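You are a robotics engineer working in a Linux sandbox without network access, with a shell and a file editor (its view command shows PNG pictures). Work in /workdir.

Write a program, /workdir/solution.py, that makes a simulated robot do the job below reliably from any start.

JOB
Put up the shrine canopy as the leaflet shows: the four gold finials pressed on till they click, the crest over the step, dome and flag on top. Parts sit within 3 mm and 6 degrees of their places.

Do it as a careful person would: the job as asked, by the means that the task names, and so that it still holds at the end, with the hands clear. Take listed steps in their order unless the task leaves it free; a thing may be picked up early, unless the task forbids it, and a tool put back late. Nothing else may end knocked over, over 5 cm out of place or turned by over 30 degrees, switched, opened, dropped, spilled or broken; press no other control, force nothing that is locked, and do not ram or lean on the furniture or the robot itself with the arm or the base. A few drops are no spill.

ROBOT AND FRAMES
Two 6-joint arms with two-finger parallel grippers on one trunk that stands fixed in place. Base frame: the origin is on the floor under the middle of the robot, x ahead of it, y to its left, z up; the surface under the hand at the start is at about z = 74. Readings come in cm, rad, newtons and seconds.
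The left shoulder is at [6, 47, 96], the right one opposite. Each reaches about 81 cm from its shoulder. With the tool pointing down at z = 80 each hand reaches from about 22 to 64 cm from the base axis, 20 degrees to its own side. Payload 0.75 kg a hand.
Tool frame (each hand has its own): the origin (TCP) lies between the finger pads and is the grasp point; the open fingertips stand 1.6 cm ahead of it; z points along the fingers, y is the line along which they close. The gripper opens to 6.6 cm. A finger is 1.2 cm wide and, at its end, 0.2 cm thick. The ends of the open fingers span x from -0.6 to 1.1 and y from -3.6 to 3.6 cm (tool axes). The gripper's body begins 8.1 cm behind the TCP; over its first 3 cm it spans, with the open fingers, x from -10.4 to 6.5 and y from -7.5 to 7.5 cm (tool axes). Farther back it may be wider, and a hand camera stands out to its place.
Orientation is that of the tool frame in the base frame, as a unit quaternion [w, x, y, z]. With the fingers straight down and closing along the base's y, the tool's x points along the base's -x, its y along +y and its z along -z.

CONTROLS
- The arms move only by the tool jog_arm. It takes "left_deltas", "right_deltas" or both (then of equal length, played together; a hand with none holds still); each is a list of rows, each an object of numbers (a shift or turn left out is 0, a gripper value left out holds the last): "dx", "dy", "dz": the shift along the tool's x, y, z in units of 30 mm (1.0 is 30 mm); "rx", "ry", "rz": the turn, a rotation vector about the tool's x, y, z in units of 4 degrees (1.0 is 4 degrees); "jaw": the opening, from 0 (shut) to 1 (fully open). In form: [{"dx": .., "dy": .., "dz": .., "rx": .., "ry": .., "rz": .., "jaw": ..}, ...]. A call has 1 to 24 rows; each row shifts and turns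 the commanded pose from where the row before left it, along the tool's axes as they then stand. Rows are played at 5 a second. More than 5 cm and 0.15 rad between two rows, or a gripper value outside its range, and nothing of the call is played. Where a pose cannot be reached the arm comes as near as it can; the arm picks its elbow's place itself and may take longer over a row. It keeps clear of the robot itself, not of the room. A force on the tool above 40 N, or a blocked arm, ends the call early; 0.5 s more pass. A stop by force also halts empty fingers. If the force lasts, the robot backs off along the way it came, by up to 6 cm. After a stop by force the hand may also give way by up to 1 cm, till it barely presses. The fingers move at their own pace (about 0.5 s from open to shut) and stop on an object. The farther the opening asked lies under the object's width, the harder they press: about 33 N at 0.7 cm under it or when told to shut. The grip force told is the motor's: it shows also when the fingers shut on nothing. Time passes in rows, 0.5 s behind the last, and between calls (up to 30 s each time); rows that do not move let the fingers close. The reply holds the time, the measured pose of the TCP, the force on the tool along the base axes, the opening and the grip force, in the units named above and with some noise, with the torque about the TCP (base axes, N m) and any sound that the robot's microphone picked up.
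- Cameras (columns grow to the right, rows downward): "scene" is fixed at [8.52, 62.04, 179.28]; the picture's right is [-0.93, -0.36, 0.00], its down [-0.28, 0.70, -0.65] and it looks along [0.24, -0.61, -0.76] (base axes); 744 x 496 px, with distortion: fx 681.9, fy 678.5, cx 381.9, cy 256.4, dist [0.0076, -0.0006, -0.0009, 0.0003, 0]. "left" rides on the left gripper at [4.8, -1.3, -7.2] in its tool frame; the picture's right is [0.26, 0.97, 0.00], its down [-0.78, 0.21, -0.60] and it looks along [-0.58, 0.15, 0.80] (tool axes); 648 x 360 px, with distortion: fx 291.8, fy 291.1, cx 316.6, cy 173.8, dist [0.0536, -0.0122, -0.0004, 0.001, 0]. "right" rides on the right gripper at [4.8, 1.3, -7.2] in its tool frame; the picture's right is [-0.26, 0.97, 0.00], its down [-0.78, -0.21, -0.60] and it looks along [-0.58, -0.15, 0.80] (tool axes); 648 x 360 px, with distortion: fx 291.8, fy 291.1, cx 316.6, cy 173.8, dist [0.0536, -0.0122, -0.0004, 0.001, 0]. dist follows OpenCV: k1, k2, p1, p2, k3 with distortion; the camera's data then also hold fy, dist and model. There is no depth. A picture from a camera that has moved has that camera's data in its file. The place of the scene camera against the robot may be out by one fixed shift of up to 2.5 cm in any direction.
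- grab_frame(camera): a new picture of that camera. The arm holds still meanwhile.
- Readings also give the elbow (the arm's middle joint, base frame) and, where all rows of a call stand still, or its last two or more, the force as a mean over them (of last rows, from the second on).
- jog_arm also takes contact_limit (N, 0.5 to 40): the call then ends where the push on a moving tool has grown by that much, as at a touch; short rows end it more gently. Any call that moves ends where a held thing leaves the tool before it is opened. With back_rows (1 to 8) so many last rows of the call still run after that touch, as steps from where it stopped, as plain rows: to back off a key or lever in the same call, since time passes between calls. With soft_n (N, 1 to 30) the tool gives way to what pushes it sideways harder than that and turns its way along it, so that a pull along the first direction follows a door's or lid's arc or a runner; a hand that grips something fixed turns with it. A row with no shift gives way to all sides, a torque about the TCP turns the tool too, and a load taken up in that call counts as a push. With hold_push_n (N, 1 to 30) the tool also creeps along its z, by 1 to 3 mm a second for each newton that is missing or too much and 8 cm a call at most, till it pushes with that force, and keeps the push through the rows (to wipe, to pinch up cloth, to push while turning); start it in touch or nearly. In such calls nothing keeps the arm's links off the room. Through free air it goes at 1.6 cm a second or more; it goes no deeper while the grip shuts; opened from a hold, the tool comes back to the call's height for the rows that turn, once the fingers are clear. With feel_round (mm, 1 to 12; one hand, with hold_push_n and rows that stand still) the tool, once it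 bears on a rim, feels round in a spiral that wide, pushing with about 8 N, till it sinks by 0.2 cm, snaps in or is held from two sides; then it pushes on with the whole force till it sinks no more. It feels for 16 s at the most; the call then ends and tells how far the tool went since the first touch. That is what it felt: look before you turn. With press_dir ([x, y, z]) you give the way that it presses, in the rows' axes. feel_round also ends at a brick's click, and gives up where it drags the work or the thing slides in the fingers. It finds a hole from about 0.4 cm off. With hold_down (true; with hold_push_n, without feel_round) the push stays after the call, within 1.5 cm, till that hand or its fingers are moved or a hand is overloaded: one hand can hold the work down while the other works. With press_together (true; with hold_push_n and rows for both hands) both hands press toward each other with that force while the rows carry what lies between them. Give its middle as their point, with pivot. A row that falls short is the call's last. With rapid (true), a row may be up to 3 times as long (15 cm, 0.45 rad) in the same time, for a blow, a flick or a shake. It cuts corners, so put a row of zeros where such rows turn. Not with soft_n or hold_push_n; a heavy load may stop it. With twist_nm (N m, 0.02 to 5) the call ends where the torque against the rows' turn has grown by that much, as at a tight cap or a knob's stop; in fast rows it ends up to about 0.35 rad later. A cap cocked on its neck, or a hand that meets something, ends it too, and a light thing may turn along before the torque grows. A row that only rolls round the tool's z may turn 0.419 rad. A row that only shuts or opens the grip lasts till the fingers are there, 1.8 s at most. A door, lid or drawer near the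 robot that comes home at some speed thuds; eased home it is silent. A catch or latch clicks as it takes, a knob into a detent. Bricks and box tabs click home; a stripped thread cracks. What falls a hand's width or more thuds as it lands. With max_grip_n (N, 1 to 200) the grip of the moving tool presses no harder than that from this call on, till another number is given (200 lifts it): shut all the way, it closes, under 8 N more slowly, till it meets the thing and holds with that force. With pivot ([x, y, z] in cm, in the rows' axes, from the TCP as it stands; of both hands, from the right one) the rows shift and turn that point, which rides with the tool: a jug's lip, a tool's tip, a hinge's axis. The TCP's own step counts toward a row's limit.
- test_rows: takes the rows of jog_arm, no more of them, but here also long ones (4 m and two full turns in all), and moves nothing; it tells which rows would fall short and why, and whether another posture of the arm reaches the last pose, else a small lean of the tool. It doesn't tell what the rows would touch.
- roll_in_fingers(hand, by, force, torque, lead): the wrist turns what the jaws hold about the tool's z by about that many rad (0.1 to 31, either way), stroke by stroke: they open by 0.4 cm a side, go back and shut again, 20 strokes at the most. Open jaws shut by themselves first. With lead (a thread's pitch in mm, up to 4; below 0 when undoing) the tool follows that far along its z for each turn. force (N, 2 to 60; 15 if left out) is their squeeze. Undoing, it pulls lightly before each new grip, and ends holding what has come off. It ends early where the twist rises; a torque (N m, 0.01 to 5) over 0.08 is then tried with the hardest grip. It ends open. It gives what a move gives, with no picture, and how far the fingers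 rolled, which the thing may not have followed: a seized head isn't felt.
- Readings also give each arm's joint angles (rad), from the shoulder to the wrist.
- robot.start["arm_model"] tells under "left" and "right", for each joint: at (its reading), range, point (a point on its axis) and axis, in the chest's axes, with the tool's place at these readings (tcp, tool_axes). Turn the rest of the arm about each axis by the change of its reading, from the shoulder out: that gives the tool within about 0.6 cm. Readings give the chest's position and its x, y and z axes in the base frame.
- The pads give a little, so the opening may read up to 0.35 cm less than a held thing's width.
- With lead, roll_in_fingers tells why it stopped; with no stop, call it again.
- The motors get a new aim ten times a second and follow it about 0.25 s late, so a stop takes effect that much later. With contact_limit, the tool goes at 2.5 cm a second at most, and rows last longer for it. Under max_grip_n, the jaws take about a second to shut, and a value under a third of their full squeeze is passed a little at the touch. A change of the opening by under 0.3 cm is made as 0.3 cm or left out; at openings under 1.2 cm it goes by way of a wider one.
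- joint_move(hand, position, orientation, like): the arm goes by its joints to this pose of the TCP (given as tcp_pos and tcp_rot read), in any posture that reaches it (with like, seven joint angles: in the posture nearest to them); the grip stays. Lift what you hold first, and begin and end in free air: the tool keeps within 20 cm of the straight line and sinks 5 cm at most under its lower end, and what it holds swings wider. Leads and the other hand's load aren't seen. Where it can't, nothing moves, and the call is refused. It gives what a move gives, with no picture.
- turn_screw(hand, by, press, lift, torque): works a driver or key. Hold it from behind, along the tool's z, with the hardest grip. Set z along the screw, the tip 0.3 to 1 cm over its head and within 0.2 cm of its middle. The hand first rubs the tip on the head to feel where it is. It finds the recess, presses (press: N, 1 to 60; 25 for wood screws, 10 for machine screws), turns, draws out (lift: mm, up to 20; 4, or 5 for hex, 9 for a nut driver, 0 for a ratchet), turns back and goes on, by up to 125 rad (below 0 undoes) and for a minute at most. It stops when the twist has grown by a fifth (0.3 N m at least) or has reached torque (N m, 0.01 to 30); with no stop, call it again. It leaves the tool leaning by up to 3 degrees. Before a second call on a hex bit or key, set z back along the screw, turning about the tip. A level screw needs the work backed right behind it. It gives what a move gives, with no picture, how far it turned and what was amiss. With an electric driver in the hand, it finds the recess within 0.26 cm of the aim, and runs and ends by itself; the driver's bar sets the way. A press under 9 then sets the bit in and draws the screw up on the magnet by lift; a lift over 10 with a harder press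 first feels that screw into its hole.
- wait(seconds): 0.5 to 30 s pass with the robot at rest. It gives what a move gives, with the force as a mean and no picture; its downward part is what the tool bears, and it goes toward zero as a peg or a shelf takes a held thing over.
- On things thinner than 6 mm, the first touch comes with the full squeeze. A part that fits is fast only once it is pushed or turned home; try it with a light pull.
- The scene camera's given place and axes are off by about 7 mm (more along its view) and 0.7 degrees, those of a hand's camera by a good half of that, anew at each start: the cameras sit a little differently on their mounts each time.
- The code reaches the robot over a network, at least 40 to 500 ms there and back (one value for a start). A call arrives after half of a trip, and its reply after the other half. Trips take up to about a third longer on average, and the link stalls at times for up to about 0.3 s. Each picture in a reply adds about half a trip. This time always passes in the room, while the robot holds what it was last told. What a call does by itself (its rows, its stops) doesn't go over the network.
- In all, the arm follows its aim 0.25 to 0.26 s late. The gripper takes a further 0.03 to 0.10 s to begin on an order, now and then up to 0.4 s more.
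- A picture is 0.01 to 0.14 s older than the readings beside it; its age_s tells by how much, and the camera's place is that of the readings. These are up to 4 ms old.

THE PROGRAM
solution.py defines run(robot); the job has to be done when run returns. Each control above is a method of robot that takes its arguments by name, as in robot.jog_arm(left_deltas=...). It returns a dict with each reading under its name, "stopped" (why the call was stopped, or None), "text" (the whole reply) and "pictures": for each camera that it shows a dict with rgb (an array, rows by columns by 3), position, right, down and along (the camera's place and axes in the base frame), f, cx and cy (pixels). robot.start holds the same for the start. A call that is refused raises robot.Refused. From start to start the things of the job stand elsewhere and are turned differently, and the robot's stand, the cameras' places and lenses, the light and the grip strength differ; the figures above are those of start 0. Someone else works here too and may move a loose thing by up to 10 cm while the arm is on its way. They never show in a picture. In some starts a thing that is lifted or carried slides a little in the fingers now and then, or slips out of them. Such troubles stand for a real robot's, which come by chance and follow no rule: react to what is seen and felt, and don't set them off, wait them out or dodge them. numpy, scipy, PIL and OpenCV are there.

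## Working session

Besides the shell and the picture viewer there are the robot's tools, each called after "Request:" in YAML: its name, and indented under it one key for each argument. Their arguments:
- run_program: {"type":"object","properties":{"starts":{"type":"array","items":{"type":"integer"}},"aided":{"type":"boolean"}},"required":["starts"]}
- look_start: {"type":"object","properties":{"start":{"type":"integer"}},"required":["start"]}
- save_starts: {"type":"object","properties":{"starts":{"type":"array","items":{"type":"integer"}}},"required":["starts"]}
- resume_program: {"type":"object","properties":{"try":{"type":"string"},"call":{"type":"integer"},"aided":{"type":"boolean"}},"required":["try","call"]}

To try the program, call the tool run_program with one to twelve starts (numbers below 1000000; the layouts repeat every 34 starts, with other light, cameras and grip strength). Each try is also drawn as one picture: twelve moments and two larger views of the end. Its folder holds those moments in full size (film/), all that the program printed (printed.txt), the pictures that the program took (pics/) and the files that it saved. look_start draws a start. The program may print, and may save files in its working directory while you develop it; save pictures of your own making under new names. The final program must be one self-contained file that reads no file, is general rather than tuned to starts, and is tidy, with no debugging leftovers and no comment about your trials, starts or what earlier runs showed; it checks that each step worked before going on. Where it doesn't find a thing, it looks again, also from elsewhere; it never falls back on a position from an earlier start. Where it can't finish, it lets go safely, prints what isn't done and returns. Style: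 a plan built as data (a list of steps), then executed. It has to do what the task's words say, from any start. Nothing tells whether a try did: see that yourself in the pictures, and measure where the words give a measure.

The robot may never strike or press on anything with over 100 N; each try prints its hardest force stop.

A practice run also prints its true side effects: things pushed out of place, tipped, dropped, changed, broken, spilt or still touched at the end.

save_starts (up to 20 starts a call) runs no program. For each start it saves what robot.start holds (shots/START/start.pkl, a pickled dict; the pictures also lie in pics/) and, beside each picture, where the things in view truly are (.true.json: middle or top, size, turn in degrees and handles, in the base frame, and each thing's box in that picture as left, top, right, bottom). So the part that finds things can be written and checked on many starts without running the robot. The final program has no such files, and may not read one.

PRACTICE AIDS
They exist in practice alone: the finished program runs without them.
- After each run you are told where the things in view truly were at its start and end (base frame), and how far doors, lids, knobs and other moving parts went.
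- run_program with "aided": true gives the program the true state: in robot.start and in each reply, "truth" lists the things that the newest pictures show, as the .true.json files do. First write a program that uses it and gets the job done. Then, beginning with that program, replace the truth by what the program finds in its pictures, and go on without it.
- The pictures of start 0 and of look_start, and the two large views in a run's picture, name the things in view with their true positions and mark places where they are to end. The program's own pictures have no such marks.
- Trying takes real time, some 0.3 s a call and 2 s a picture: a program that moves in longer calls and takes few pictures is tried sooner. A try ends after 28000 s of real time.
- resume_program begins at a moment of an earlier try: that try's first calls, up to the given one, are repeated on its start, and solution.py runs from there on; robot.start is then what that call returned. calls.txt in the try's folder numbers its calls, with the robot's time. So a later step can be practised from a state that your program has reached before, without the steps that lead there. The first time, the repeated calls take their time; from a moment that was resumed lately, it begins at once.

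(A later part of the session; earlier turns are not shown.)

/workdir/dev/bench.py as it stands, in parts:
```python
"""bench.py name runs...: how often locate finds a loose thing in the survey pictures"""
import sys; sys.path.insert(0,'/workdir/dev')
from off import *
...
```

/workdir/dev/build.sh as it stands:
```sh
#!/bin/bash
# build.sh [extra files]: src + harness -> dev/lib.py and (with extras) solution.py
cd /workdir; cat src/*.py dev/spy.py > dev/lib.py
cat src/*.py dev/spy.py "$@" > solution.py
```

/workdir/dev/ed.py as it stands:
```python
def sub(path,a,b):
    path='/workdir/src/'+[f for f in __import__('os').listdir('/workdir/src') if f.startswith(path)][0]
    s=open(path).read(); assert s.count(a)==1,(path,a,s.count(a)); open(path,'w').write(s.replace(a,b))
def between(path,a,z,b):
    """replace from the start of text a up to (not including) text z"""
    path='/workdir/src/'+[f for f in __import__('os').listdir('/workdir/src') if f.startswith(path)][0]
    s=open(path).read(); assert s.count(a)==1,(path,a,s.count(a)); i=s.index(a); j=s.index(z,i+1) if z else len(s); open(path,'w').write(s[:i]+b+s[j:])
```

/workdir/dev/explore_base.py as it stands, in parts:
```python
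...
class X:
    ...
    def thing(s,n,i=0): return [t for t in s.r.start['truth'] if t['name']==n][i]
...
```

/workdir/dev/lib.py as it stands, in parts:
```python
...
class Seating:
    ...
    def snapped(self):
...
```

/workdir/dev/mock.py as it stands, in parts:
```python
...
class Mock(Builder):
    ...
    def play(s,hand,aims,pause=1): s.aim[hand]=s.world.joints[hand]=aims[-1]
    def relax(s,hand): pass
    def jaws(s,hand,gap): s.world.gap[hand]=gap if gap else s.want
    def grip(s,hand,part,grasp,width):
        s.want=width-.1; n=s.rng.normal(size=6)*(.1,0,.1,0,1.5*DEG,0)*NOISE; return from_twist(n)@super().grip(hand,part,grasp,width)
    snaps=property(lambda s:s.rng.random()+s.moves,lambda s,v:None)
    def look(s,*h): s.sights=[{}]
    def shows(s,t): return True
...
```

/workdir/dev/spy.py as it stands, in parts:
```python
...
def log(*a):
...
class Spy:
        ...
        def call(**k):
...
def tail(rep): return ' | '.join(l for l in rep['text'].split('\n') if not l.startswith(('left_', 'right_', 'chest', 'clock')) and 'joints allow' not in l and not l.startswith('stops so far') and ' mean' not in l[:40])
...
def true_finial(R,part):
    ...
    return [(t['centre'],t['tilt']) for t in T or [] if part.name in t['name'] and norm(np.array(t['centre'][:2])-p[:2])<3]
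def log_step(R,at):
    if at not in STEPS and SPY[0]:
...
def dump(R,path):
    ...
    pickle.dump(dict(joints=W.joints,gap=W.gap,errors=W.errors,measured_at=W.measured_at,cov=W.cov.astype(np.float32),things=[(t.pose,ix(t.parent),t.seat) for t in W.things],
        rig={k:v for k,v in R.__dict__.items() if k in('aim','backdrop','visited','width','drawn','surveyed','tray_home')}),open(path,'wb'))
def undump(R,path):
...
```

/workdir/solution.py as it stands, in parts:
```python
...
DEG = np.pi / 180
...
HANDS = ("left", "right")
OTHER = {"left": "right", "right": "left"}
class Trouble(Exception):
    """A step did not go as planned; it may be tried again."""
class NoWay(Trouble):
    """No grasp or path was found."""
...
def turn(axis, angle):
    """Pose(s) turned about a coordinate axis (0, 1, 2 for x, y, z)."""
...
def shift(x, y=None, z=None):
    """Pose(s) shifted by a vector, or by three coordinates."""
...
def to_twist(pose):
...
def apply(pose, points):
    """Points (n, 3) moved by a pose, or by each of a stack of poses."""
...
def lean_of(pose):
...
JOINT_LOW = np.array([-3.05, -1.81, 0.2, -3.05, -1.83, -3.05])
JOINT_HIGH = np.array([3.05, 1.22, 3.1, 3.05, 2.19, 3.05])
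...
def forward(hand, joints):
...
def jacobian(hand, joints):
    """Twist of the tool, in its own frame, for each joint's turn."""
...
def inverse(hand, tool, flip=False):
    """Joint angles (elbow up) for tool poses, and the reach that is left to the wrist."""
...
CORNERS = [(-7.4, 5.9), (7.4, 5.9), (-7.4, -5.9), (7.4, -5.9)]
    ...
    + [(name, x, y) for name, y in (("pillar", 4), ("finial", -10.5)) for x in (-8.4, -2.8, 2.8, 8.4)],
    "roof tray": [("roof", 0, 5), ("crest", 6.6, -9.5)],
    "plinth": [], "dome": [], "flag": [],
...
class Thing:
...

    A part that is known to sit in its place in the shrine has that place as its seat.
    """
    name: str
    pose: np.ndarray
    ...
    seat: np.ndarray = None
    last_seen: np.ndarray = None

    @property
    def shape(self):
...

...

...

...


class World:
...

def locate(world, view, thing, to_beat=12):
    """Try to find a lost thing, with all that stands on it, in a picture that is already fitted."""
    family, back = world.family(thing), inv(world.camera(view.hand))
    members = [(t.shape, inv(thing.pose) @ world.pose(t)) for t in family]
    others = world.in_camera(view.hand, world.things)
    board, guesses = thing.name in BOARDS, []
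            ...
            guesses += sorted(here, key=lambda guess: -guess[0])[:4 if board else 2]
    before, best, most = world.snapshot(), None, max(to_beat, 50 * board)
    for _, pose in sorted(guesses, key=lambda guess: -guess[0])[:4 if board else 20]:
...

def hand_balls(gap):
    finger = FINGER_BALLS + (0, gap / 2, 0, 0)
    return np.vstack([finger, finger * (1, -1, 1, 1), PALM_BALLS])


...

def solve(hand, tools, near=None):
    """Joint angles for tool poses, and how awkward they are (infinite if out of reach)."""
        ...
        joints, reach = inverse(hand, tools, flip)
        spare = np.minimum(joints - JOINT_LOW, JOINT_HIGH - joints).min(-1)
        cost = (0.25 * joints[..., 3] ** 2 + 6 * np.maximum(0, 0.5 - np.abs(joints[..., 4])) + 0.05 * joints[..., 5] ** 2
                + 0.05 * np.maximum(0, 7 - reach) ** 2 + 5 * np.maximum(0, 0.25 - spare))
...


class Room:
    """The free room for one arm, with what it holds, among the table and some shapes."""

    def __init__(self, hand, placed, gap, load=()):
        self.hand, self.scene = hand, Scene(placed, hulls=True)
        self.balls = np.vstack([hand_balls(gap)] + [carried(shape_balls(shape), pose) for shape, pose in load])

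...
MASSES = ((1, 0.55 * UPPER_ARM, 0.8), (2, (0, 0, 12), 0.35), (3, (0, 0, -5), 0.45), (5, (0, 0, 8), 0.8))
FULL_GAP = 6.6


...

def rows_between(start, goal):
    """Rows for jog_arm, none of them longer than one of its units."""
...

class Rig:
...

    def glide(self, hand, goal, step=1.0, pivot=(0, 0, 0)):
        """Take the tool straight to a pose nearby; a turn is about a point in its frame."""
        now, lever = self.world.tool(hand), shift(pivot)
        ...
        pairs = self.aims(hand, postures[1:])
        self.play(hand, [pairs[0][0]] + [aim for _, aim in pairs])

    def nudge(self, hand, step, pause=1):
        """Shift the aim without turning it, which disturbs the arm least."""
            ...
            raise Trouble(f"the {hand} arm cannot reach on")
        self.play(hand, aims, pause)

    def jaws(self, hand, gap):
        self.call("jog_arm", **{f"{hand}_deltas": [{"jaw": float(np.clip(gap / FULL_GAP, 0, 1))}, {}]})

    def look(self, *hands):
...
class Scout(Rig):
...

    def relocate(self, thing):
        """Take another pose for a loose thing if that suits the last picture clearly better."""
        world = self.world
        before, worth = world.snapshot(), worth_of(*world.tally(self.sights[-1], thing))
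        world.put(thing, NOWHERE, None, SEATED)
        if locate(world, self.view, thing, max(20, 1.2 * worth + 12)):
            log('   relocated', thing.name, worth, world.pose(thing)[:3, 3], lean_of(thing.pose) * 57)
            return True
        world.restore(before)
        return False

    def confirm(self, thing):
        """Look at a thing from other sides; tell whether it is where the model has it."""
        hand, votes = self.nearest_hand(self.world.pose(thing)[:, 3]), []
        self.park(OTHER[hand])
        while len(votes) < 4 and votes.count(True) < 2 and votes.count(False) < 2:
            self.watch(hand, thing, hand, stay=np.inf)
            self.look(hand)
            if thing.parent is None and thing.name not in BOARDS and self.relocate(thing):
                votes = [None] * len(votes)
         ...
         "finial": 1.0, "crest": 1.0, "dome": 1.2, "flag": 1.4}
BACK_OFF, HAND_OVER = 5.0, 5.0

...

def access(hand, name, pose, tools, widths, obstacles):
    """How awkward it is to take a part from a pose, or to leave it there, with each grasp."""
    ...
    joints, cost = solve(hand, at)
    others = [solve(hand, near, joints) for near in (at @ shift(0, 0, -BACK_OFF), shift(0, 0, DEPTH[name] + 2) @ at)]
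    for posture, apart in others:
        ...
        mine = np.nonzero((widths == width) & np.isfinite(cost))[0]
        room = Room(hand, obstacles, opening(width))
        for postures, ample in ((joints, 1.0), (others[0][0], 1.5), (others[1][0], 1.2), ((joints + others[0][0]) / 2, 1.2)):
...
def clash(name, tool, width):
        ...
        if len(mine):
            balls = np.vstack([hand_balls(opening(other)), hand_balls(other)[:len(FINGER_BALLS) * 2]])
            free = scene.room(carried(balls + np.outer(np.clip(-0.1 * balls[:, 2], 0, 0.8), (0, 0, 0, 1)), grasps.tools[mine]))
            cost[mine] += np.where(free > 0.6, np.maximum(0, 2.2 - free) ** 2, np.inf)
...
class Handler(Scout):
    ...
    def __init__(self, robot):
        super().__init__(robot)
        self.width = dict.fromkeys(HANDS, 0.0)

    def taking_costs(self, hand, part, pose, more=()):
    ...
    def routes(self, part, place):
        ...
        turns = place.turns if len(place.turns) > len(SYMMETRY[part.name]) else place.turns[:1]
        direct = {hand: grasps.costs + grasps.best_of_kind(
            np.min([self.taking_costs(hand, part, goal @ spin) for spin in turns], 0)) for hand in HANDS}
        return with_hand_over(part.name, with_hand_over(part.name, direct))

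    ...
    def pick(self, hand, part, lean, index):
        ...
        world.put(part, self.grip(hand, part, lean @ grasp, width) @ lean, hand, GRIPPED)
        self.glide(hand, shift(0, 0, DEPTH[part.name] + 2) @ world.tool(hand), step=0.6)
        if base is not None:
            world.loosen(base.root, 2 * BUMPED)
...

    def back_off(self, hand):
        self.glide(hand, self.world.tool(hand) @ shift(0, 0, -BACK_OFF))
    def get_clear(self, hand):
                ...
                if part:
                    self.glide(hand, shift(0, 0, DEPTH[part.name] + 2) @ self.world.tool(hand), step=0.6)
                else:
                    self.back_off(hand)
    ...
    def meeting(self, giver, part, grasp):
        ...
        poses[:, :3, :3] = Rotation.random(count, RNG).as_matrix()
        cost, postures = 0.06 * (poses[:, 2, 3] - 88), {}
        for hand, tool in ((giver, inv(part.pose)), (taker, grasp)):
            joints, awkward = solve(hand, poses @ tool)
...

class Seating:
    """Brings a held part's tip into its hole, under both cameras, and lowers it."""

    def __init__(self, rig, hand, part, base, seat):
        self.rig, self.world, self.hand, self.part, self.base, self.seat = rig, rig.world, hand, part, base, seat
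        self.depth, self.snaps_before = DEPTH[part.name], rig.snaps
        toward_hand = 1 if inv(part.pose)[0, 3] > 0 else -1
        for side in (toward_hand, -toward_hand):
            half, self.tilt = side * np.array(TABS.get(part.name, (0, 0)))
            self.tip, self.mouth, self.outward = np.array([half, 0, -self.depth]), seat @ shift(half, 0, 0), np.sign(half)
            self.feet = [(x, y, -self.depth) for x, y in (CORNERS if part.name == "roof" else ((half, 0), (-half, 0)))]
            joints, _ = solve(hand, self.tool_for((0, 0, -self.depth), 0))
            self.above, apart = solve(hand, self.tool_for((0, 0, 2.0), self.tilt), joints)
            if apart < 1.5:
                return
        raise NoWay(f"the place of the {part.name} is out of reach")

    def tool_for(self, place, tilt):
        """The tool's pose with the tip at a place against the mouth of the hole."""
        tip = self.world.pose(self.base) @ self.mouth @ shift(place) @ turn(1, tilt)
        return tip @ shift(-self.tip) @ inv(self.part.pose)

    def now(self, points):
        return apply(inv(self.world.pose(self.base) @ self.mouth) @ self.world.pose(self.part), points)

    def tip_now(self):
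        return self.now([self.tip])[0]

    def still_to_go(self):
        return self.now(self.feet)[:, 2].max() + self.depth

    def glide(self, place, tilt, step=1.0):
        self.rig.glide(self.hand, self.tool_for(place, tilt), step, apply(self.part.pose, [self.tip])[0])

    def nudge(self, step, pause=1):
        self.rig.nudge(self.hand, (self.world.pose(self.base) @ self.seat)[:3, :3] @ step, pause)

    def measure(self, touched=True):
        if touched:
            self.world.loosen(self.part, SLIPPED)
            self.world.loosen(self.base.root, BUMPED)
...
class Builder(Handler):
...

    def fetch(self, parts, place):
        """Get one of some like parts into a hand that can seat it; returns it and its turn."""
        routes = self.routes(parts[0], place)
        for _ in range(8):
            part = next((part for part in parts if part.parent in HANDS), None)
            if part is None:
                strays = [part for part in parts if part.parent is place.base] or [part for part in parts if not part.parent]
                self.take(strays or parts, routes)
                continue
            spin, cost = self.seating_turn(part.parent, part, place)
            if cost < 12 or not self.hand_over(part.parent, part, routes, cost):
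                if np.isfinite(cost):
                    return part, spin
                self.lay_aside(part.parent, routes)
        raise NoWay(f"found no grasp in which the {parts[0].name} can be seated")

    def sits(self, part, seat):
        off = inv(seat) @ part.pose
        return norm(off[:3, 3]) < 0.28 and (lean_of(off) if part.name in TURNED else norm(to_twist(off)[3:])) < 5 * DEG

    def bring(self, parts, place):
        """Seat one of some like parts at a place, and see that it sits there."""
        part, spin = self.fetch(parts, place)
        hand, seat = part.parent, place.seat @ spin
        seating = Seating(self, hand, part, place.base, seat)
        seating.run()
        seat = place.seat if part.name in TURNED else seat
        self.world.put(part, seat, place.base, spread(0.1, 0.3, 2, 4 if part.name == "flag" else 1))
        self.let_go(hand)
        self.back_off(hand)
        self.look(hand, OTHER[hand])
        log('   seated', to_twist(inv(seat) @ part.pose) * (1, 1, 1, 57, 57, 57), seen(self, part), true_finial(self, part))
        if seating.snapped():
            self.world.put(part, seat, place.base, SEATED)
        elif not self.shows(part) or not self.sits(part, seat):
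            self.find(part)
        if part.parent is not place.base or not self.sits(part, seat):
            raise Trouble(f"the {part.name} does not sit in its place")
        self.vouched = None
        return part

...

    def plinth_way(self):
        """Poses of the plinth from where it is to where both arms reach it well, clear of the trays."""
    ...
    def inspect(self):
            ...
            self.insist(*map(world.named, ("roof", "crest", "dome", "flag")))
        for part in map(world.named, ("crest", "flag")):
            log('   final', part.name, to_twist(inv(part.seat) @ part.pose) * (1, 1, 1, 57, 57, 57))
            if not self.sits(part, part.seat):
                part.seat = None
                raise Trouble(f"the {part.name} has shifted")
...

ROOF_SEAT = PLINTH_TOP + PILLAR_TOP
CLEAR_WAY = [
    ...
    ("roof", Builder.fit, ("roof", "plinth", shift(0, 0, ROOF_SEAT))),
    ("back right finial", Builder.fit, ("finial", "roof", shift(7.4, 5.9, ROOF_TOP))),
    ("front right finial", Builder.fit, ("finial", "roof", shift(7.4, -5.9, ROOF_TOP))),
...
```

```bash
cd /workdir && cp -r src tmp/src_027 && cat > tmp/e1.py <<'EOF'
import sys; sys.path.insert(0,'/workdir/dev')
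from ed import *
# --- room: several gaps
sub('50','''def hand_balls(gap):
    finger = FINGER_BALLS + (0, gap / 2, 0, 0)
    return np.vstack([finger, finger * (1, -1, 1, 1), PALM_BALLS])
''','''def hand_balls(gaps):
    """Balls that fill the palm, and the fingers at one or more openings."""
    finger = np.vstack([FINGER_BALLS + (0, gap / 2, 0, 0) for gap in np.atleast_1d(gaps)])
    return np.vstack([finger, finger * (1, -1, 1, 1), PALM_BALLS])
''')
sub('50','''def solve(hand, tools, near=None):''','''def spare_turn(joints):
    return np.minimum(joints - JOINT_LOW, JOINT_HIGH - joints).min(-1)


def solve(hand, tools, near=None):''')
sub('50','''        spare = np.minimum(joints - JOINT_LOW, JOINT_HIGH - joints).min(-1)
        cost = (''','''        spare = spare_turn(joints)
        cost = (''')
sub('50','''class Room:''','''def strain(hand, tools):
    """The risk that tool poses turn out to be beyond the arm's reach or a joint's range."""
    return 2.5 * np.maximum(0, 2.5 - inverse(hand, tools)[1]) + 40 * np.maximum(0, 0.17 - spare_turn(solve(hand, tools)[0]))


class Room:''')
sub('50','''    def __init__(self, hand, placed, gap, load=()):''','''    def __init__(self, hand, placed, gaps, load=()):''')
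sub('50','np.vstack([hand_balls(gap)] + [carried','np.vstack([hand_balls(gaps)] + [carried')
# --- rig
sub('60','''FULL_GAP = 6.6
''','''COMPLIANCE = np.array([3.6, 3.8, 2.2, 10, 7, 20]) / 1000  # rad per N m
FULL_GAP = 6.6
''')
sub('60','''def rows_between(''','''def wind_up(hand, joints, push):
    """How far the aim has to lie beyond each joint for the tool to push straight down with a force."""
    force = -push * forward(hand, joints)[2, :3]
    return COMPLIANCE * (force @ jacobian(hand, joints)[:3]) / 100


def rows_between(''')
sub('60','''    def glide(self, hand, goal, step=1.0, pivot=(0, 0, 0)):
        """Take the tool straight to a pose nearby; a turn is about a point in its frame."""''','''    def glide(self, hand, goal, step=1.0, pivot=(0, 0, 0), push=0):
        """Take the tool straight to a pose nearby, and push down there; a turn is about a point in its frame."""''')
sub('60','''        self.play(hand, [pairs[0][0]] + [aim for _, aim in pairs])
''','''        ramp = [pairs[-1][1] + wind_up(hand, postures[-1], force) for force in np.linspace(0, push, 1 + (push + 2) // 3)[1:]]
        self.play(hand, [pairs[0][0]] + [aim for _, aim in pairs] + ramp, 4 if push else 1)

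    def push_on(self, hand):
        return self.reply[f"{hand}_contact_force"][2]

    def press(self, hand, goal, pushes):
        """Push down at a pose, harder each time, until a snap is heard; tell whether one was."""
        before = self.snaps
        with suppress(Trouble):
            for push in pushes:
                self.glide(hand, goal, push=push)
                log('      press', push, tail(self.reply), to_twist(inv(goal) @ self.world.tool(hand)) * (1, 1, 1, 57, 57, 57), self.reply[f"{hand}_contact_force"], self.world.gap[hand], true_near(goal))
                if self.snaps > before or self.push_on(hand) > 29 or self.world.tool(hand)[2, 3] < goal[2, 3] - 0.6:
                    break
        self.relax(hand)
        return self.snaps > before
''')
sub('60','''    def nudge(self, hand, step, pause=1):''','''    def nudge(self, hand, step):''')
sub('60','''        self.play(hand, aims, pause)

    def jaws(self, hand, gap):
        self.call("jog_arm", **{f"{hand}_deltas": [{"jaw": float(np.clip(gap / FULL_GAP, 0, 1))}, {}]})
''','''        self.play(hand, aims)

    def jaws(self, hand, gap):
        """Open or shut the fingers; after a stop on the way they are told again."""
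        rows = {f"{hand}_deltas": [{"jaw": float(np.clip(gap / FULL_GAP, 0, 1))}, {}]}
        try:
            self.call("jog_arm", **rows)
        except Trouble:
            self.call("jog_arm", **rows)
''')
# --- grasps
sub('70','BACK_OFF, HAND_OVER = 5.0, 5.0','BACK_OFF, LIFT, HAND_OVER = 5.0, 3.0, 5.0')
sub('70','shift(0, 0, DEPTH[name] + 2) @ at','shift(0, 0, DEPTH[name] + LIFT) @ at')
sub('70','room = Room(hand, obstacles, opening(width))','room = Room(hand, obstacles, (width, opening(width)))')
sub('70','''            balls = np.vstack([hand_balls(opening(other)), hand_balls(other)[:len(FINGER_BALLS) * 2]])
''','''            balls = hand_balls((other, opening(other)))
''')
sub('70','''def access(''','''# The finger tips on a finial's shoulder, either side of its knob.
KNOB = 1.45
ON_SHOULDER = np.array([shift(0, 0, 2.05) @ turn(2, side * DEG) @ turn(1, -lean * DEG) @ DOWN @ turn(2, roll * DEG) @ shift(0, 0, -1.6)
                        for side, lean, roll in product(ROUND, (0, 8, 16, 24, 32), FACES)])


def access(''')
# --- handling
sub('80','''        self.width = dict.fromkeys(HANDS, 0.0)
''','''        self.width, self.setbacks = dict.fromkeys(HANDS, 0.0), Counter()
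''')
sub('80','''        direct = {hand: grasps.costs + grasps.best_of_kind(
            np.min([self.taking_costs(hand, part, goal @ spin) for spin in turns], 0)) for hand in HANDS}
''','''        direct = {}
        for hand in HANDS:
            costs = [self.taking_costs(hand, part, pose) + strain(hand, pose @ grasps.tools) for pose in goal @ turns]
            direct[hand] = grasps.costs + grasps.best_of_kind(np.min(costs, 0)) + self.setbacks[hand]
''')
sub('80','''        self.glide(hand, shift(0, 0, DEPTH[part.name] + 2) @ world.tool(hand), step=0.6)
        if base''','''        self.lift(hand)
        if base''')
sub('80','''    def back_off(self, hand):''','''    def lift(self, hand):
        self.glide(hand, shift(0, 0, DEPTH[self.held(hand).name] + LIFT) @ self.world.tool(hand), step=0.6)

    def back_off(self, hand):''')
sub('80','''                    self.glide(hand, shift(0, 0, DEPTH[part.name] + 2) @ self.world.tool(hand), step=0.6)
''','''                    self.lift(hand)
''')
sub('80','''        cost, postures = 0.06 * (poses[:, 2, 3] - 88), {}
''','''        beside = norm((poses - self.world.named("plinth").pose)[:, :2, 3], axis=1)
        cost, postures = 0.06 * (poses[:, 2, 3] - 88) + 0.15 * np.maximum(0, 16 - beside), {}
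''')
# --- finding
between('45','''    before, best, most = world.snapshot(), None, max(to_beat, 50 * board)''',None,'''    poses = [pose for _, pose in sorted(guesses, key=lambda guess: -guess[0])[:4 if board else 20]]
    return try_poses(world, view, thing, poses, sigma + spread(1.0 * board, 0, 0, 0), max(to_beat, 50 * board))


''')
sub('45','''def locate(''','''def try_poses(world, view, thing, poses, sigma, to_beat):
    """Fit a thing from each of some poses, and keep the best fit that beats a worth; tell whether one did."""
    before, best, family = world.snapshot(), None, world.family(thing)
    for pose in poses:
        world.put(thing, pose, thing.parent, sigma)
        seen = world.fit(view, world.snapshot(), [t for t in world.things if t not in family])
        worth = worth_of(*world.tally(seen, thing))
        if worth > to_beat:
            best, to_beat = world.snapshot(), worth
        world.restore(before)
    world.restore(best or before)
    return best is not None


def locate(''')
sub('45','''    family, back = world.family(thing), inv(world.camera(view.hand))
    members = [(t.shape, inv(thing.pose) @ world.pose(t)) for t in family]
''','''    back = inv(world.camera(view.hand))
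    members = [(t.shape, inv(thing.pose) @ world.pose(t)) for t in world.family(thing)]
''')
between('65','''    def relocate(self, thing):''','''    def confirm(''','''    def relocate(self, thing):
        """Take another pose for a loose thing, or turn the upright flag, if that suits the last picture clearly better."""
        world = self.world
        before, worth = world.snapshot(), worth_of(*world.tally(self.sights[-1], thing))
        if thing.parent is None and thing.name not in BOARDS:
            world.put(thing, NOWHERE, None, SEATED)
            if locate(world, self.view, thing, max(20, 1.2 * worth + 12)):
                log('   relocated', thing.name, worth, world.pose(thing)[:3, 3], lean_of(thing.pose) * 57)
                return True
            world.restore(before)
        elif thing.name == "flag" and thing.parent not in HANDS:
            turns = thing.pose @ turn(2, np.arange(15, 360, 15) * DEG)
            return try_poses(world, self.view, thing, turns, spread(0.05, 0.05, 1, 6), max(15, 1.1 * worth + 8))
        return False

''')
sub('65','if thing.parent is None and thing.name not in BOARDS and self.relocate(thing):','if self.relocate(thing):')
# --- seating
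between('85','''class Seating:''',None,'''class Seating:
    """Brings a held part's tip into its hole, under both cameras, and lowers it."""

    def __init__(self, rig, hand, part, base, seat):
        self.rig, self.world, self.hand, self.part, self.base, self.seat = rig, rig.world, hand, part, base, seat
        self.depth = DEPTH[part.name]
        toward_hand = 1 if inv(part.pose)[0, 3] > 0 else -1
        for side in (toward_hand, -toward_hand):
            half, self.tilt = side * np.array(TABS.get(part.name, (0, 0)))
            self.tip, self.mouth, self.outward = np.array([half, 0, -self.depth]), seat @ shift(half, 0, 0), np.sign(half)
            self.feet = [(x, y, -self.depth) for x, y in (CORNERS if part.name == "roof" else ((half, 0), (-half, 0)))]
            joints, _ = solve(hand, self.seated())
            self.above, apart = solve(hand, self.tool_for((0, 0, LIFT), self.tilt), joints)
            if apart < 1.5:
                return
        raise NoWay(f"the place of the {part.name} is out of reach")

    def tool_for(self, place, tilt):
        """The tool's pose with the tip at a place against the mouth of the hole."""
        tip = self.world.pose(self.base) @ self.mouth @ shift(place) @ turn(1, tilt)
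        return tip @ shift(-self.tip) @ inv(self.part.pose)

    def seated(self):
        return self.tool_for((0, 0, -self.depth), 0)

    def now(self, points):
        return apply(inv(self.world.pose(self.base) @ self.mouth) @ self.world.pose(self.part), points)

    def tip_now(self):
        return self.now([self.tip])[0]

    def still_to_go(self):
        return self.now(self.feet)[:, 2].max() + self.depth

    def glide(self, place, tilt, step=1.0, push=0):
        self.rig.glide(self.hand, self.tool_for(place, tilt), step, apply(self.part.pose, [self.tip])[0], push)

    def measure(self, touched=True):
        if touched:
            self.world.loosen(self.part, SLIPPED)
            self.world.loosen(self.base.root, BUMPED)
        self.rig.look(self.hand, OTHER[self.hand])
        log('   tip', self.tip_now(), 'rot', np.degrees(to_twist(inv(self.world.pose(self.base) @ self.seat) @ self.world.pose(self.part))[3:]), self.rig.reply[self.hand + '_contact_force'], seen(self.rig, self.part), seen(self.rig, self.base), true_finial(self.rig, self.part))
        self.rig.insist(self.base, self.part)
        return self.tip_now()

    def watch(self, stay):
        work = [self.seated(), self.seated() @ shift(0, 0, -BACK_OFF)]
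        self.rig.watch(OTHER[self.hand], self.part, self.base, self.tip, stay, work)
        self.measure(False)

    def approach(self):
        rig, hand = self.rig, self.hand
        rig.park(OTHER[hand])
        rig.travel(hand, self.above)
        self.world.loosen(self.part, SLIPPED)
        rig.look(hand)
        self.watch(0.0)
        if np.isinf(rig.seating_turn(hand, self.part, Place(self.base, self.seat, np.eye(4)[None]))[1]):
            raise Trouble(f"the {self.part.name} has shifted in the fingers")

    def enter(self):
        """Lower the tip over the hole, steering as it goes; tell whether it went in."""
        over, across = np.array([-0.35 * self.outward, 0, 0]), (0.3 if self.outward else 1, 1, 0)
        self.glide(over + (0, 0, 1.2), self.tilt)
        self.measure(False)
        for height in (0.7, 0.35, 0.3):
            miss = self.tip_now() - over
            if norm(miss * across) > 0.07 or miss[2] > 0.6:
                self.glide(over + (0, 0, height), self.tilt, 0.4)
        for depth in (0.5, 0.6, 0.75):
            self.glide(over - (0, 0, depth), self.tilt, 0.3)
            tip = self.measure()
            if tip[2] < -0.3 or norm((tip - over) * across) > 0.2 or self.rig.push_on(self.hand) > 10:
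                break
        return tip[2] < -0.3

    def level(self):
        """Slide a tab's corner to the end of its slot, then lower the other corner; tell whether it is still in."""
        for _ in range(3):
            tip = self.tip_now()
            if tip[0] * self.outward > -0.05:
                break
            self.rig.nudge(self.hand, (self.world.pose(self.base) @ self.seat)[:3, 0] * (0.1 * self.outward - tip[0]))
            self.measure()
        self.glide((0.12 * self.outward, 0, np.clip(self.tip_now()[2], -0.6, -0.4)), 0, 0.25)
        return self.measure()[2] < -0.15

    def lower(self):
        """Lower the part step by step, with a light push where it stalls; tell whether it came down."""
        stalls, rest = 0, CLICK if self.part.name == "finial" else 0
        while self.still_to_go() > rest + 0.12 and stalls < 3 and (not stalls or self.rig.push_on(self.hand) < 13):
            before = self.still_to_go()
            self.glide((0, 0, max(rest - 0.12, before - 0.9) - self.depth), 0, 0.4, 3 * stalls)
            self.measure()
            stalls += self.still_to_go() > before - 0.12
        return self.still_to_go() < 0.55

    def run(self):
        self.approach()
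        for attempt in range(8):
            if self.enter() and (not self.outward or self.level()) and self.lower():
                return
            self.rig.glide(self.hand, shift(0, 0, 1.8 - self.now(self.feet)[:, 2].min()) @ self.world.tool(self.hand))
            if attempt % 2:
                self.watch(np.inf)
        raise Trouble(f"the {self.part.name} does not go in")


''')
sub('85','''

class Seating:''','''# How far a finial stands above its seat until it is pressed home, and the forces for that.
CLICK, PUSHES = 0.18, (13, 17, 21, 25)


class Seating:''')
# --- job
between('90','''    def fetch(self''','''    def plinth_way(''','''    def fetch(self, parts, place):
        """Get one of some like parts into a hand that can seat it; returns it and its turn."""
        routes = self.routes(parts[0], place)
        for _ in range(8):
            part = next((part for part in parts if part.parent in HANDS), None)
            if part is None:
                strays = [part for part in parts if part.parent is place.base] or [part for part in parts if not part.parent]
                self.take(strays or parts, routes)
                continue
            hand = part.parent
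            spin, cost = self.seating_turn(hand, part, place)
            cost += self.setbacks[hand]
            if cost < 12 or not self.hand_over(hand, part, routes, cost):
                if np.isfinite(cost):
                    return part, spin
                self.setbacks[hand] += 3
                routes = self.routes(part, place)
                self.lay_aside(hand, routes)
        raise NoWay(f"found no grasp in which the {parts[0].name} can be seated")

    def offset(self, part, place):
        """The twist from a place to a part, under the turn that fits best."""
        off = inv(self.world.pose(place.base) @ place.seat @ place.turns) @ self.world.pose(part)
        return to_twist(off[off[:, 0, 0].argmax()]) * (1, 1, 1, 1, 1, part.name not in TURNED)

    def sits(self, part, place):
        off = self.offset(part, place)
        if part.name == "finial":
            return norm(off[:3] - (0, 0, CLICK)) < 0.45 and norm(off[3:]) < 10 * DEG
        return norm(off[:3]) < 0.28 and norm(off[3:]) < (4 if part.name == "flag" else 5) * DEG

    def bring(self, parts, place):
        """Seat one of some like parts at a place, and see that it sits there."""
        world = self.world
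        part, spin = self.fetch(parts, place)
        hand, seat = part.parent, place.seat if part.name in TURNED else place.seat @ spin
        seating, snaps = Seating(self, hand, part, place.base, place.seat @ spin), self.snaps
        self.setbacks[hand] += 2
        seating.run()
        self.setbacks.clear()
        if part.name == "finial" and self.snaps == snaps:
            self.press(hand, seating.seated(), PUSHES)
        else:
            self.relax(hand)
        loose = spread(0.08, 0.06 + abs(seating.still_to_go()) / 2 + CLICK * (part.name == "finial"), 2, 4 if part.name == "flag" else 1)
        part.fast = self.snaps > snaps and part.name == "finial"
        world.put(part, seat, place.base, SEATED if part.fast else loose)
        self.let_go(hand)
        self.back_off(hand)
        self.look(hand, OTHER[hand])
        log('   seated', self.offset(part, place) * (1, 1, 1, 57, 57, 57), seen(self, part), true_finial(self, part))
        if not part.fast and (part.name == "flag" or not self.shows(part) or not self.sits(part, place)):
            self.find(part)
        if not self.sits(part, place):
            raise Trouble(f"the {part.name} does not sit in its place")
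        self.vouched = None

    def fit(self, name, base, seat):
        """Fill a seat of the shrine, unless a part sits in it already."""
        world, place = self.world, Place(self.world.named(base), seat, SYMMETRY[name])
        parts = [thing for thing in world.things if thing.name == name]
        while not any(part.seat is seat for part in parts):
            part = next((part for part in parts if part.parent not in HANDS and self.sits(part, place)), None)
            if part is None:
                self.bring([part for part in parts if part.seat is None and not part.fast], place)
                continue
            if part.parent is not place.base:
                world.put(part, inv(world.pose(place.base)) @ world.pose(part), place.base, SEATED)
            part.seat = seat

    def press_home(self, seat):
        """Press on the shoulder of a finial that gave no snap, until it gives one or is seen to be down."""
        world = self.world
        part = next(thing for thing in world.things if thing.seat is seat)
        while not part.fast:
            tools, takes = world.pose(part.parent) @ seat @ ON_SHOULDER, []
            for hand in HANDS:
                costs = access(hand, "finial", np.eye(4), tools, np.full(len(tools), KNOB), self.obstacles([part]))
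                costs += 15 * lean_of(tools @ DOWN) ** 2 + strain(hand, tools) + self.setbacks[hand]
                takes.append((costs.min(), hand, ON_SHOULDER[costs.argmin()]))
            cost, hand, tool = min(takes, key=lambda take: take[0])
            log('   shoulder', hand, cost, lean_of(tool @ DOWN) * 57)
            if np.isinf(cost):
                raise NoWay("no hand can press on the finial")
            self.setbacks[hand] += 2
            self.park(OTHER[hand])
            self.reach_for(hand, part, shift(0, 0, 0.3) @ tool, KNOB)
            self.jaws(hand, KNOB)
            part.fast = self.press(hand, world.pose(part) @ tool, PUSHES)
            self.jaws(hand, opening(KNOB))
            self.back_off(hand)
            world.put(part, seat, part.parent, SEATED if part.fast else spread(0.05, CLICK, 2, 1))
            if not part.fast:
                self.find(part)
                part.fast = (inv(seat) @ part.pose)[2, 3] < 0.02 * self.setbacks.total() + 0.02
            part.seat = seat
        self.setbacks.clear()

''')
sub('90','''        for part in map(world.named, ("crest", "flag")):
            log('   final', part.name, to_twist(inv(part.seat) @ part.pose) * (1, 1, 1, 57, 57, 57))
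            if not self.sits(part, part.seat):
''','''        for part in map(world.named, ("crest", "flag")):
            log('   final', part.name, to_twist(inv(part.seat) @ part.pose) * (1, 1, 1, 57, 57, 57))
            if not self.sits(part, Place(part.parent, part.seat, SYMMETRY[part.name])):
''')
sub('40','''    last_seen: np.ndarray = None
''','''    last_seen: np.ndarray = None
    fast: bool = False
''')
sub('40','''has that place as its seat.
''','''has that place as its seat.
    A finial that has snapped home is fast.
''')
between('95','''    ("back right finial"''','''    ("crest"''','''    *finial_steps("back right", 7.4, 5.9),
    *finial_steps("front right", 7.4, -5.9),
    *finial_steps("back left", -7.4, 5.9),
    *finial_steps("front left", -7.4, -5.9),
''')
sub('95','''ROOF_SEAT = ''','''def finial_steps(corner, x, y):
    seat = shift(x, y, ROOF_TOP)
    return [(f"{corner} finial", Builder.fit, ("finial", "roof", seat)),
            (f"press the {corner} finial home", Builder.press_home, (seat,))]


ROOF_SEAT = ''')
EOF
python3 tmp/e1.py && python3 - <<'EOF'
s=open('/workdir/dev/spy.py').read()
s=s.replace('def log_step','''def true_near(goal):
    T=SPY[0] and SPY[0].truth
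    return [(t['centre'],t['tilt']) for t in T or [] if 'finial' in t['name'] and norm(np.array(t['centre'][:2])-goal[:2,3])<4]
def log_step''')
s=s.replace("'tray_home')}","'tray_home','setbacks')}")
open('/workdir/dev/spy.py','w').write(s)
EOF
python3 --version; bash dev/build.sh; python3 -c "import ast;ast.parse(open('/workdir/solution.py').read())"; grep -n "locate(" src/*.py dev/bench.py
```

```text
Python 3.13.15
src/45_finding.py:68:def locate(world, view, thing, to_beat=12):
src/65_scout.py:62:                locate(world, self.view, thing)
src/65_scout.py:68:    def relocate(self, thing):
src/65_scout.py:74:            if locate(world, self.view, thing, max(20, 1.2 * worth + 12)):
src/65_scout.py:90:            if self.relocate(thing):
dev/bench.py:15:        w=locate(W,v,t); pose=W.pose(t); mid=apply(pose,[t.shape.middle])[0]
```

```bash
cd /workdir && cat > tmp/e2.py <<'EOF'
import sys; sys.path.insert(0,'/workdir/dev')
from ed import *
between('90','''    def press_home(''','''    def plinth_way(''','''    def press_shoulder(self, part):
        """Press on a finial's shoulder with the finger tips; tell whether it snapped."""
        tools, takes = self.world.pose(part) @ ON_SHOULDER, []
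        for hand in HANDS:
            costs = access(hand, part.name, np.eye(4), tools, np.full(len(tools), KNOB), self.obstacles([part]))
            costs += 15 * lean_of(tools @ DOWN) ** 2 + strain(hand, tools) + self.setbacks[hand]
            takes.append((costs.min(), hand, ON_SHOULDER[costs.argmin()]))
        cost, hand, tool = min(takes, key=lambda take: take[0])
        log('   shoulder', hand, cost, lean_of(tool @ DOWN) * 57)
        if np.isinf(cost):
            raise NoWay("no hand can press on the finial")
        self.setbacks[hand] += 2
        self.park(OTHER[hand])
        self.reach_for(hand, part, shift(0, 0, 0.3) @ tool, KNOB)
        self.jaws(hand, KNOB)
        part.fast = self.press(hand, self.world.pose(part) @ tool, PUSHES)
        self.jaws(hand, opening(KNOB))
        self.back_off(hand)

    def press_home(self, seat):
        """Press a finial that gave no snap again, until it gives one or is seen to be down."""
        part = next(thing for thing in self.world.things if thing.seat is seat)
        place = Place(part.parent, seat, SYMMETRY[part.name])
        for allowed in (0.06, 0.1, 0.14, 0.18):
            if not part.fast:
                self.press_shoulder(part)
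                self.world.put(part, seat, place.base, SEATED if part.fast else spread(0.05, CLICK, 2, 1))
            if not part.fast:
                self.find(part)
                if not self.sits(part, place):
                    raise Trouble("the finial has come off")
                part.fast = self.offset(part, place)[2] < allowed
        if not part.fast:
            raise Trouble("the finial does not snap home")
        part.seat = seat
        self.setbacks.clear()

''')
sub('90','finger tips; tell whether it snapped.','finger tips.')
sub('85','''                self.glide(over + (0, 0, height), self.tilt, 0.4)''','''                self.slide(over + (0, 0, height))''')
sub('85','''            self.glide(over - (0, 0, depth), self.tilt, 0.3)''','''            self.slide(over - (0, 0, depth))''')
sub('85','''    def measure(self''','''    def slide(self, place):
        """Take the tip to a place without turning the hand."""
        step = (self.world.pose(self.base) @ self.seat)[:3, :3] @ (place - self.tip_now())
        self.rig.glide(self.hand, shift(step) @ self.world.tool(self.hand), 0.6)

    def measure(self''')
sub('85','''            self.rig.glide(self.hand, shift(0, 0, 1.8 - self.now(self.feet)[:, 2].min()) @ self.world.tool(self.hand))
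''','''            self.slide(self.tip_now() * (1, 1, 0) + (0, 0, 1.8))
''')
EOF
python3 tmp/e2.py; bash dev/build.sh; python3 - <<'EOF'
s=open('/workdir/dev/mock.py').read()
s=s.replace("    def relax(s,hand): pass\n","    def relax(s,hand): pass\n    def push_on(s,hand): return 0\n")
s=s.replace("    snaps=property(lambda s:s.rng.random()+s.moves,lambda s,v:None)\n","""    def press(s,hand,goal,pushes):
        s.glide(hand,goal); ok=bool(s.held(hand))!=bool(os.environ.get('SH')); s.snaps+=ok; return ok
""")
open('/workdir/dev/mock.py','w').write(s)
EOF
(FAST=1 OMP_NUM_THREADS=1 timeout 560 python3 dev/mock.py $(seq 0 2 33) > tmp/mockA.txt 2>&1 &) ; SH=1 V=shoulder FAST=1 OMP_NUM_THREADS=1 timeout 560 python3 dev/mock.py $(seq 1 2 33) > tmp/mockB.txt 2>&1; sleep 5; cat tmp/mockA.txt; grep -v shoulder tmp/mockB.txt; grep shoulder tmp/mockB.txt | awk '{printf "%s %.0f %.0f; ", substr($2,1,1),$3,$4}'
```

```text
0 cpu 54 93 DRAW-pl scL45 raR30 raL60 > piR30 piR30 piR45 piL30 roR0 fiR0 fiR15 fiR15 fiR30 crR0 doR15 flR100 > OK
2 cpu 10 101 flR90 DOWN DRAW-pl scL30 raL30 raL16 > piL45 piL15 piL30 piL15 roR15 fiL45 fiL30 fiL15 fiL0 crR15 doR120 > flR105 > OK
4 cpu 10 101 doR0 DRAW-pl flR135 DOWN scL15 raL30 raL16 > piL45 piL15 piL30 piL15 roR15 fiL45 fiL30 fiL15 fiL0 crR15 doR15 flR105 > OK
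6 cpu 12 90 flL90 DOWN doL105 > DRAW-pl scL15 raL16 raL30 piL30 piL0 piL15 piL0 roR15 fiL30 fiL15 fiL0 fiL0 crR0 doR15 flL105 > OK
8 cpu 10 99 flR90 DOWN doR0 DRAW-pl scL45 raL30 raL8 > > > piL45 piL15 piL30 piL15 roR15 fiL45 fiL30 fiL15 fiL0 crR0 doR15 flR105 > OK
10 cpu 9 104 flR75 DOWN DRAW-pl DRAW-pa scL45 raL30 raL30 > piL45 piL30 piL30 piL0 roR30 fiL45 fiL30 fiL30 fiL0 crR15 doR30 flR105 > OK
12 cpu 8 110 doR0 DRAW-pl DRAW-pa DRAW-pa scL45 > DRAW-pa raR30 raL30 > piR45 piL45 piL30 > piL30 roR15 fiR30 fiR45 fiL45 fiL30 crR0 doR15 flR115 > OK
14 cpu 8 90 doR0 DRAW-pl scL45 raL30 raR30 piR45 piL30 piL45 piL15 roR0 fiR30 fiR45 fiL30 fiL15 crR0 doR0 flR115 > OK
16 cpu 8 78 doR0 DRAW-pl scL15 raL16 raL30 piL30 piL0 piL15 piL15 roR15 fiL30 fiL15 fiL0 fiL0 crR0 doR15 flR100 > OK
18 cpu 9 86 doR0 DRAW-pl scL15 raL30 raL30 piL30 piL0 piL15 piL0 roR15 fiL30 fiL15 fiL0 fiL0 crR0 doR15 flR120 > OK
20 cpu 8 91 DRAW-pl flR105 DOWN scL45 raL30 raL16 > piL45 piL15 piL30 piL15 roR15 fiL45 fiL30 fiL15 fiL0 crR0 doR15 flR105 > OK
22 cpu 8 78 DRAW-pl scL15 raL16 raL30 piL30 piL15 piL15 piL0 roR15 fiL30 fiL15 fiL0 fiL0 crR0 doR15 flR105 > OK
24 cpu 9 102 doR0 DRAW-pl scL45 raL30 raL8 > > > piR45 piL15 piL45 piL15 roR0 fiL45 fiL45 fiL15 fiL15 crR0 doR0 flR100 > OK
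26 cpu 8 101 DRAW-pl scL15 raL30 raL16 > > > piL45 piL15 piL30 piL15 roR15 fiL45 fiL30 fiL15 fiL0 crR0 doR15 flR100 > OK
28 cpu 6 20 flR90 DOWN doR0 DRAW-pl scL15 raL30 [right railing: no hand can take the railing] [Not done: right railing, back right pillar, back left pillar]
30 cpu 9 80 DRAW-pl flR65 DOWN scL15 raL16 raL30 piL30 piL0 piL15 piL0 roR15 fiL30 fiL15 fiL0 fiL0 crR0 doR15 flR105 > OK
32 cpu 12 112 doR0 DRAW-pl scL45 raL30 raL8 > > > piL15 > piL30 piL45 piL30 roR0 fiL0 x DOWN [back right finial: there is no spot to lay the finial on] x DOWN fiR30 fiL45 fiL30 fiL15 crR0 doR0 flR100 > OK
1 cpu 54 100 DRAW-pl scL30 raL30 raL16 > piL45 piL15 piL30 piL15 roR15 fiL45 fiL30 fiL15 fiL0 crR15 doR15 flR100 > OK
3 cpu 11 110 flR90 DOWN DRAW-pl scL60 raR16 raL30 > piR45 piL45 piR60 piL30 roR0 fiR30 fiR30 fiL45 fiL30 crR0 doR0 flR115 > OK
5 cpu 10 105 doR0 DRAW-pl scL30 raL30 raR16 piR45 piL15 piL30 piL15 roR0 fiL45 fiL45 fiL15 fiL15 crR0 doR0 flR100 > OK
7 cpu 10 109 doR0 DRAW-pl flR90 DOWN DRAW-pa scL60 > raR16 raL30 > piR30 piR45 piR60 piL30 roR0 fiR0 fiR15 fiR30 fiL30 crR0 doR0 flR115 > > OK
9 cpu 11 119 flR90 DOWN doR0 DRAW-pl scL15 raL30 raL8 > > > piL45 piL15 piL30 piL15 roR15 fiL45 fiL30 fiL15 fiL0 crR0 doR15 flR105 > OK
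11 cpu 9 87 doR0 DRAW-pl scL15 raL30 raL30 piL30 piL15 piL15 piL0 roR15 fiL45 fiL15 fiL0 fiL0 crR0 doR15 flR100 > OK
13 cpu 10 102 flR90 DOWN DRAW-pl scL30 raL30 raR16 piR45 piL15 piL45 piL15 roR0 fiR30 fiL45 fiL15 fiL0 crR0 doR0 flR100 > OK
15 cpu 9 104 flR90 DOWN doR15 DRAW-pl scL45 raL30 raL16 > piL45 piL15 piL30 piL15 roR15 fiL45 fiL30 fiL15 fiL0 crR0 doR15 flR105 > OK
17 cpu 9 97 doR0 DRAW-pl scL45 raR16 raL45 > piR15 piR30 piR45 piL15 roR0 fiR15 fiR15 fiR30 fiL15 crR0 doR0 flR115 > OK
19 cpu 9 92 doR0 DRAW-pl scL15 raL30 raR16 piR45 piL15 piL30 piL0 roR0 fiL45 fiL30 fiL15 fiL0 crR0 doR0 flR105 > OK
21 cpu 10 94 DRAW-pl flR105 DOWN scL15 raL30 raL16 piL30 piL0 piL15 piL0 roR15 fiL30 fiL15 fiL0 fiL0 crR0 doR15 flR105 > OK
23 cpu 10 96 flR105 DOWN doR0 DRAW-pl scR60 raR16 raR16 piR15 piR30 piR45 piL45 roR0 fiR0 fiR15 fiR15 fiR30 crR0 doR0 flR115 > > OK
25 cpu 8 88 DRAW-pl scL45 raL30 raR16 piR30 piL30 piR45 piL15 roR0 fiR15 fiR30 fiL30 fiL15 crR0 doR0 flR0 OK
27 cpu 8 74 doR0 DRAW-pl scR45 raR8 raR16 piR15 piR30 piR45 piL30 roR0 fiR0 fiR15 fiR15 fiR30 crR0 doR0 flR0 OK
29 cpu 7 105 DRAW-pl DRAW-pa scL45 raL30 raL16 > piL45 piL30 piL30 piL15 roR30 fiL45 fiL30 fiL30 fiL0 crR15 doR30 flR100 > OK
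31 cpu 9 112 doR0 DRAW-pl scL45 raL30 raL8 > > > piL60 piL15 piL45 piL15 roR0 fiL45 fiL45 fiL15 fiL15 crR0 doR0 flR90 > OK
33 cpu 9 93 doL105 > DRAW-pl scL15 raL30 raL16 piL30 piL0 piL15 piL15 roR15 fiL30 fiL15 fiL0 fiL0 crR0 doR15 flR100 > OK
r 1 8; r 0 0; l 1 16; l 0 0; r 0 0; r 0 0; r 1 8; r 0 0; r 0 0; r 0 0; r 1 8; r 0 0; r 0 0; r 0 0; r 0 8; r 0 0; r 0 0; r 0 0; l 1 8; l 0 0; r 0 8; r 0 0; l 0 8; l 0 0; r 0 0; r 0 0; r 2 16; r 0 0; r 1 8; r 0 0; l 2 16; l 0 0; r 0 0; r 0 0; r 0 0; r 0 0; r 0 0; r 0 0; l 1 8; l 0 0; r 0 0; r 0 0; l 0 0; l 0 0; r 0 0; r 0 0; r 0 0; r 0 0; r 0 0; r 0 0; r 0 8; r 0 0; r 0 0; r 0 0; r 0 0; r 0 0; r 2 16; r 0 0; l 2 16; l 0 0; r 0 0; r 0 0; r 2 16; r 0 0; r 0 8; r 0 0; l 0 8; l 0 0; 
```

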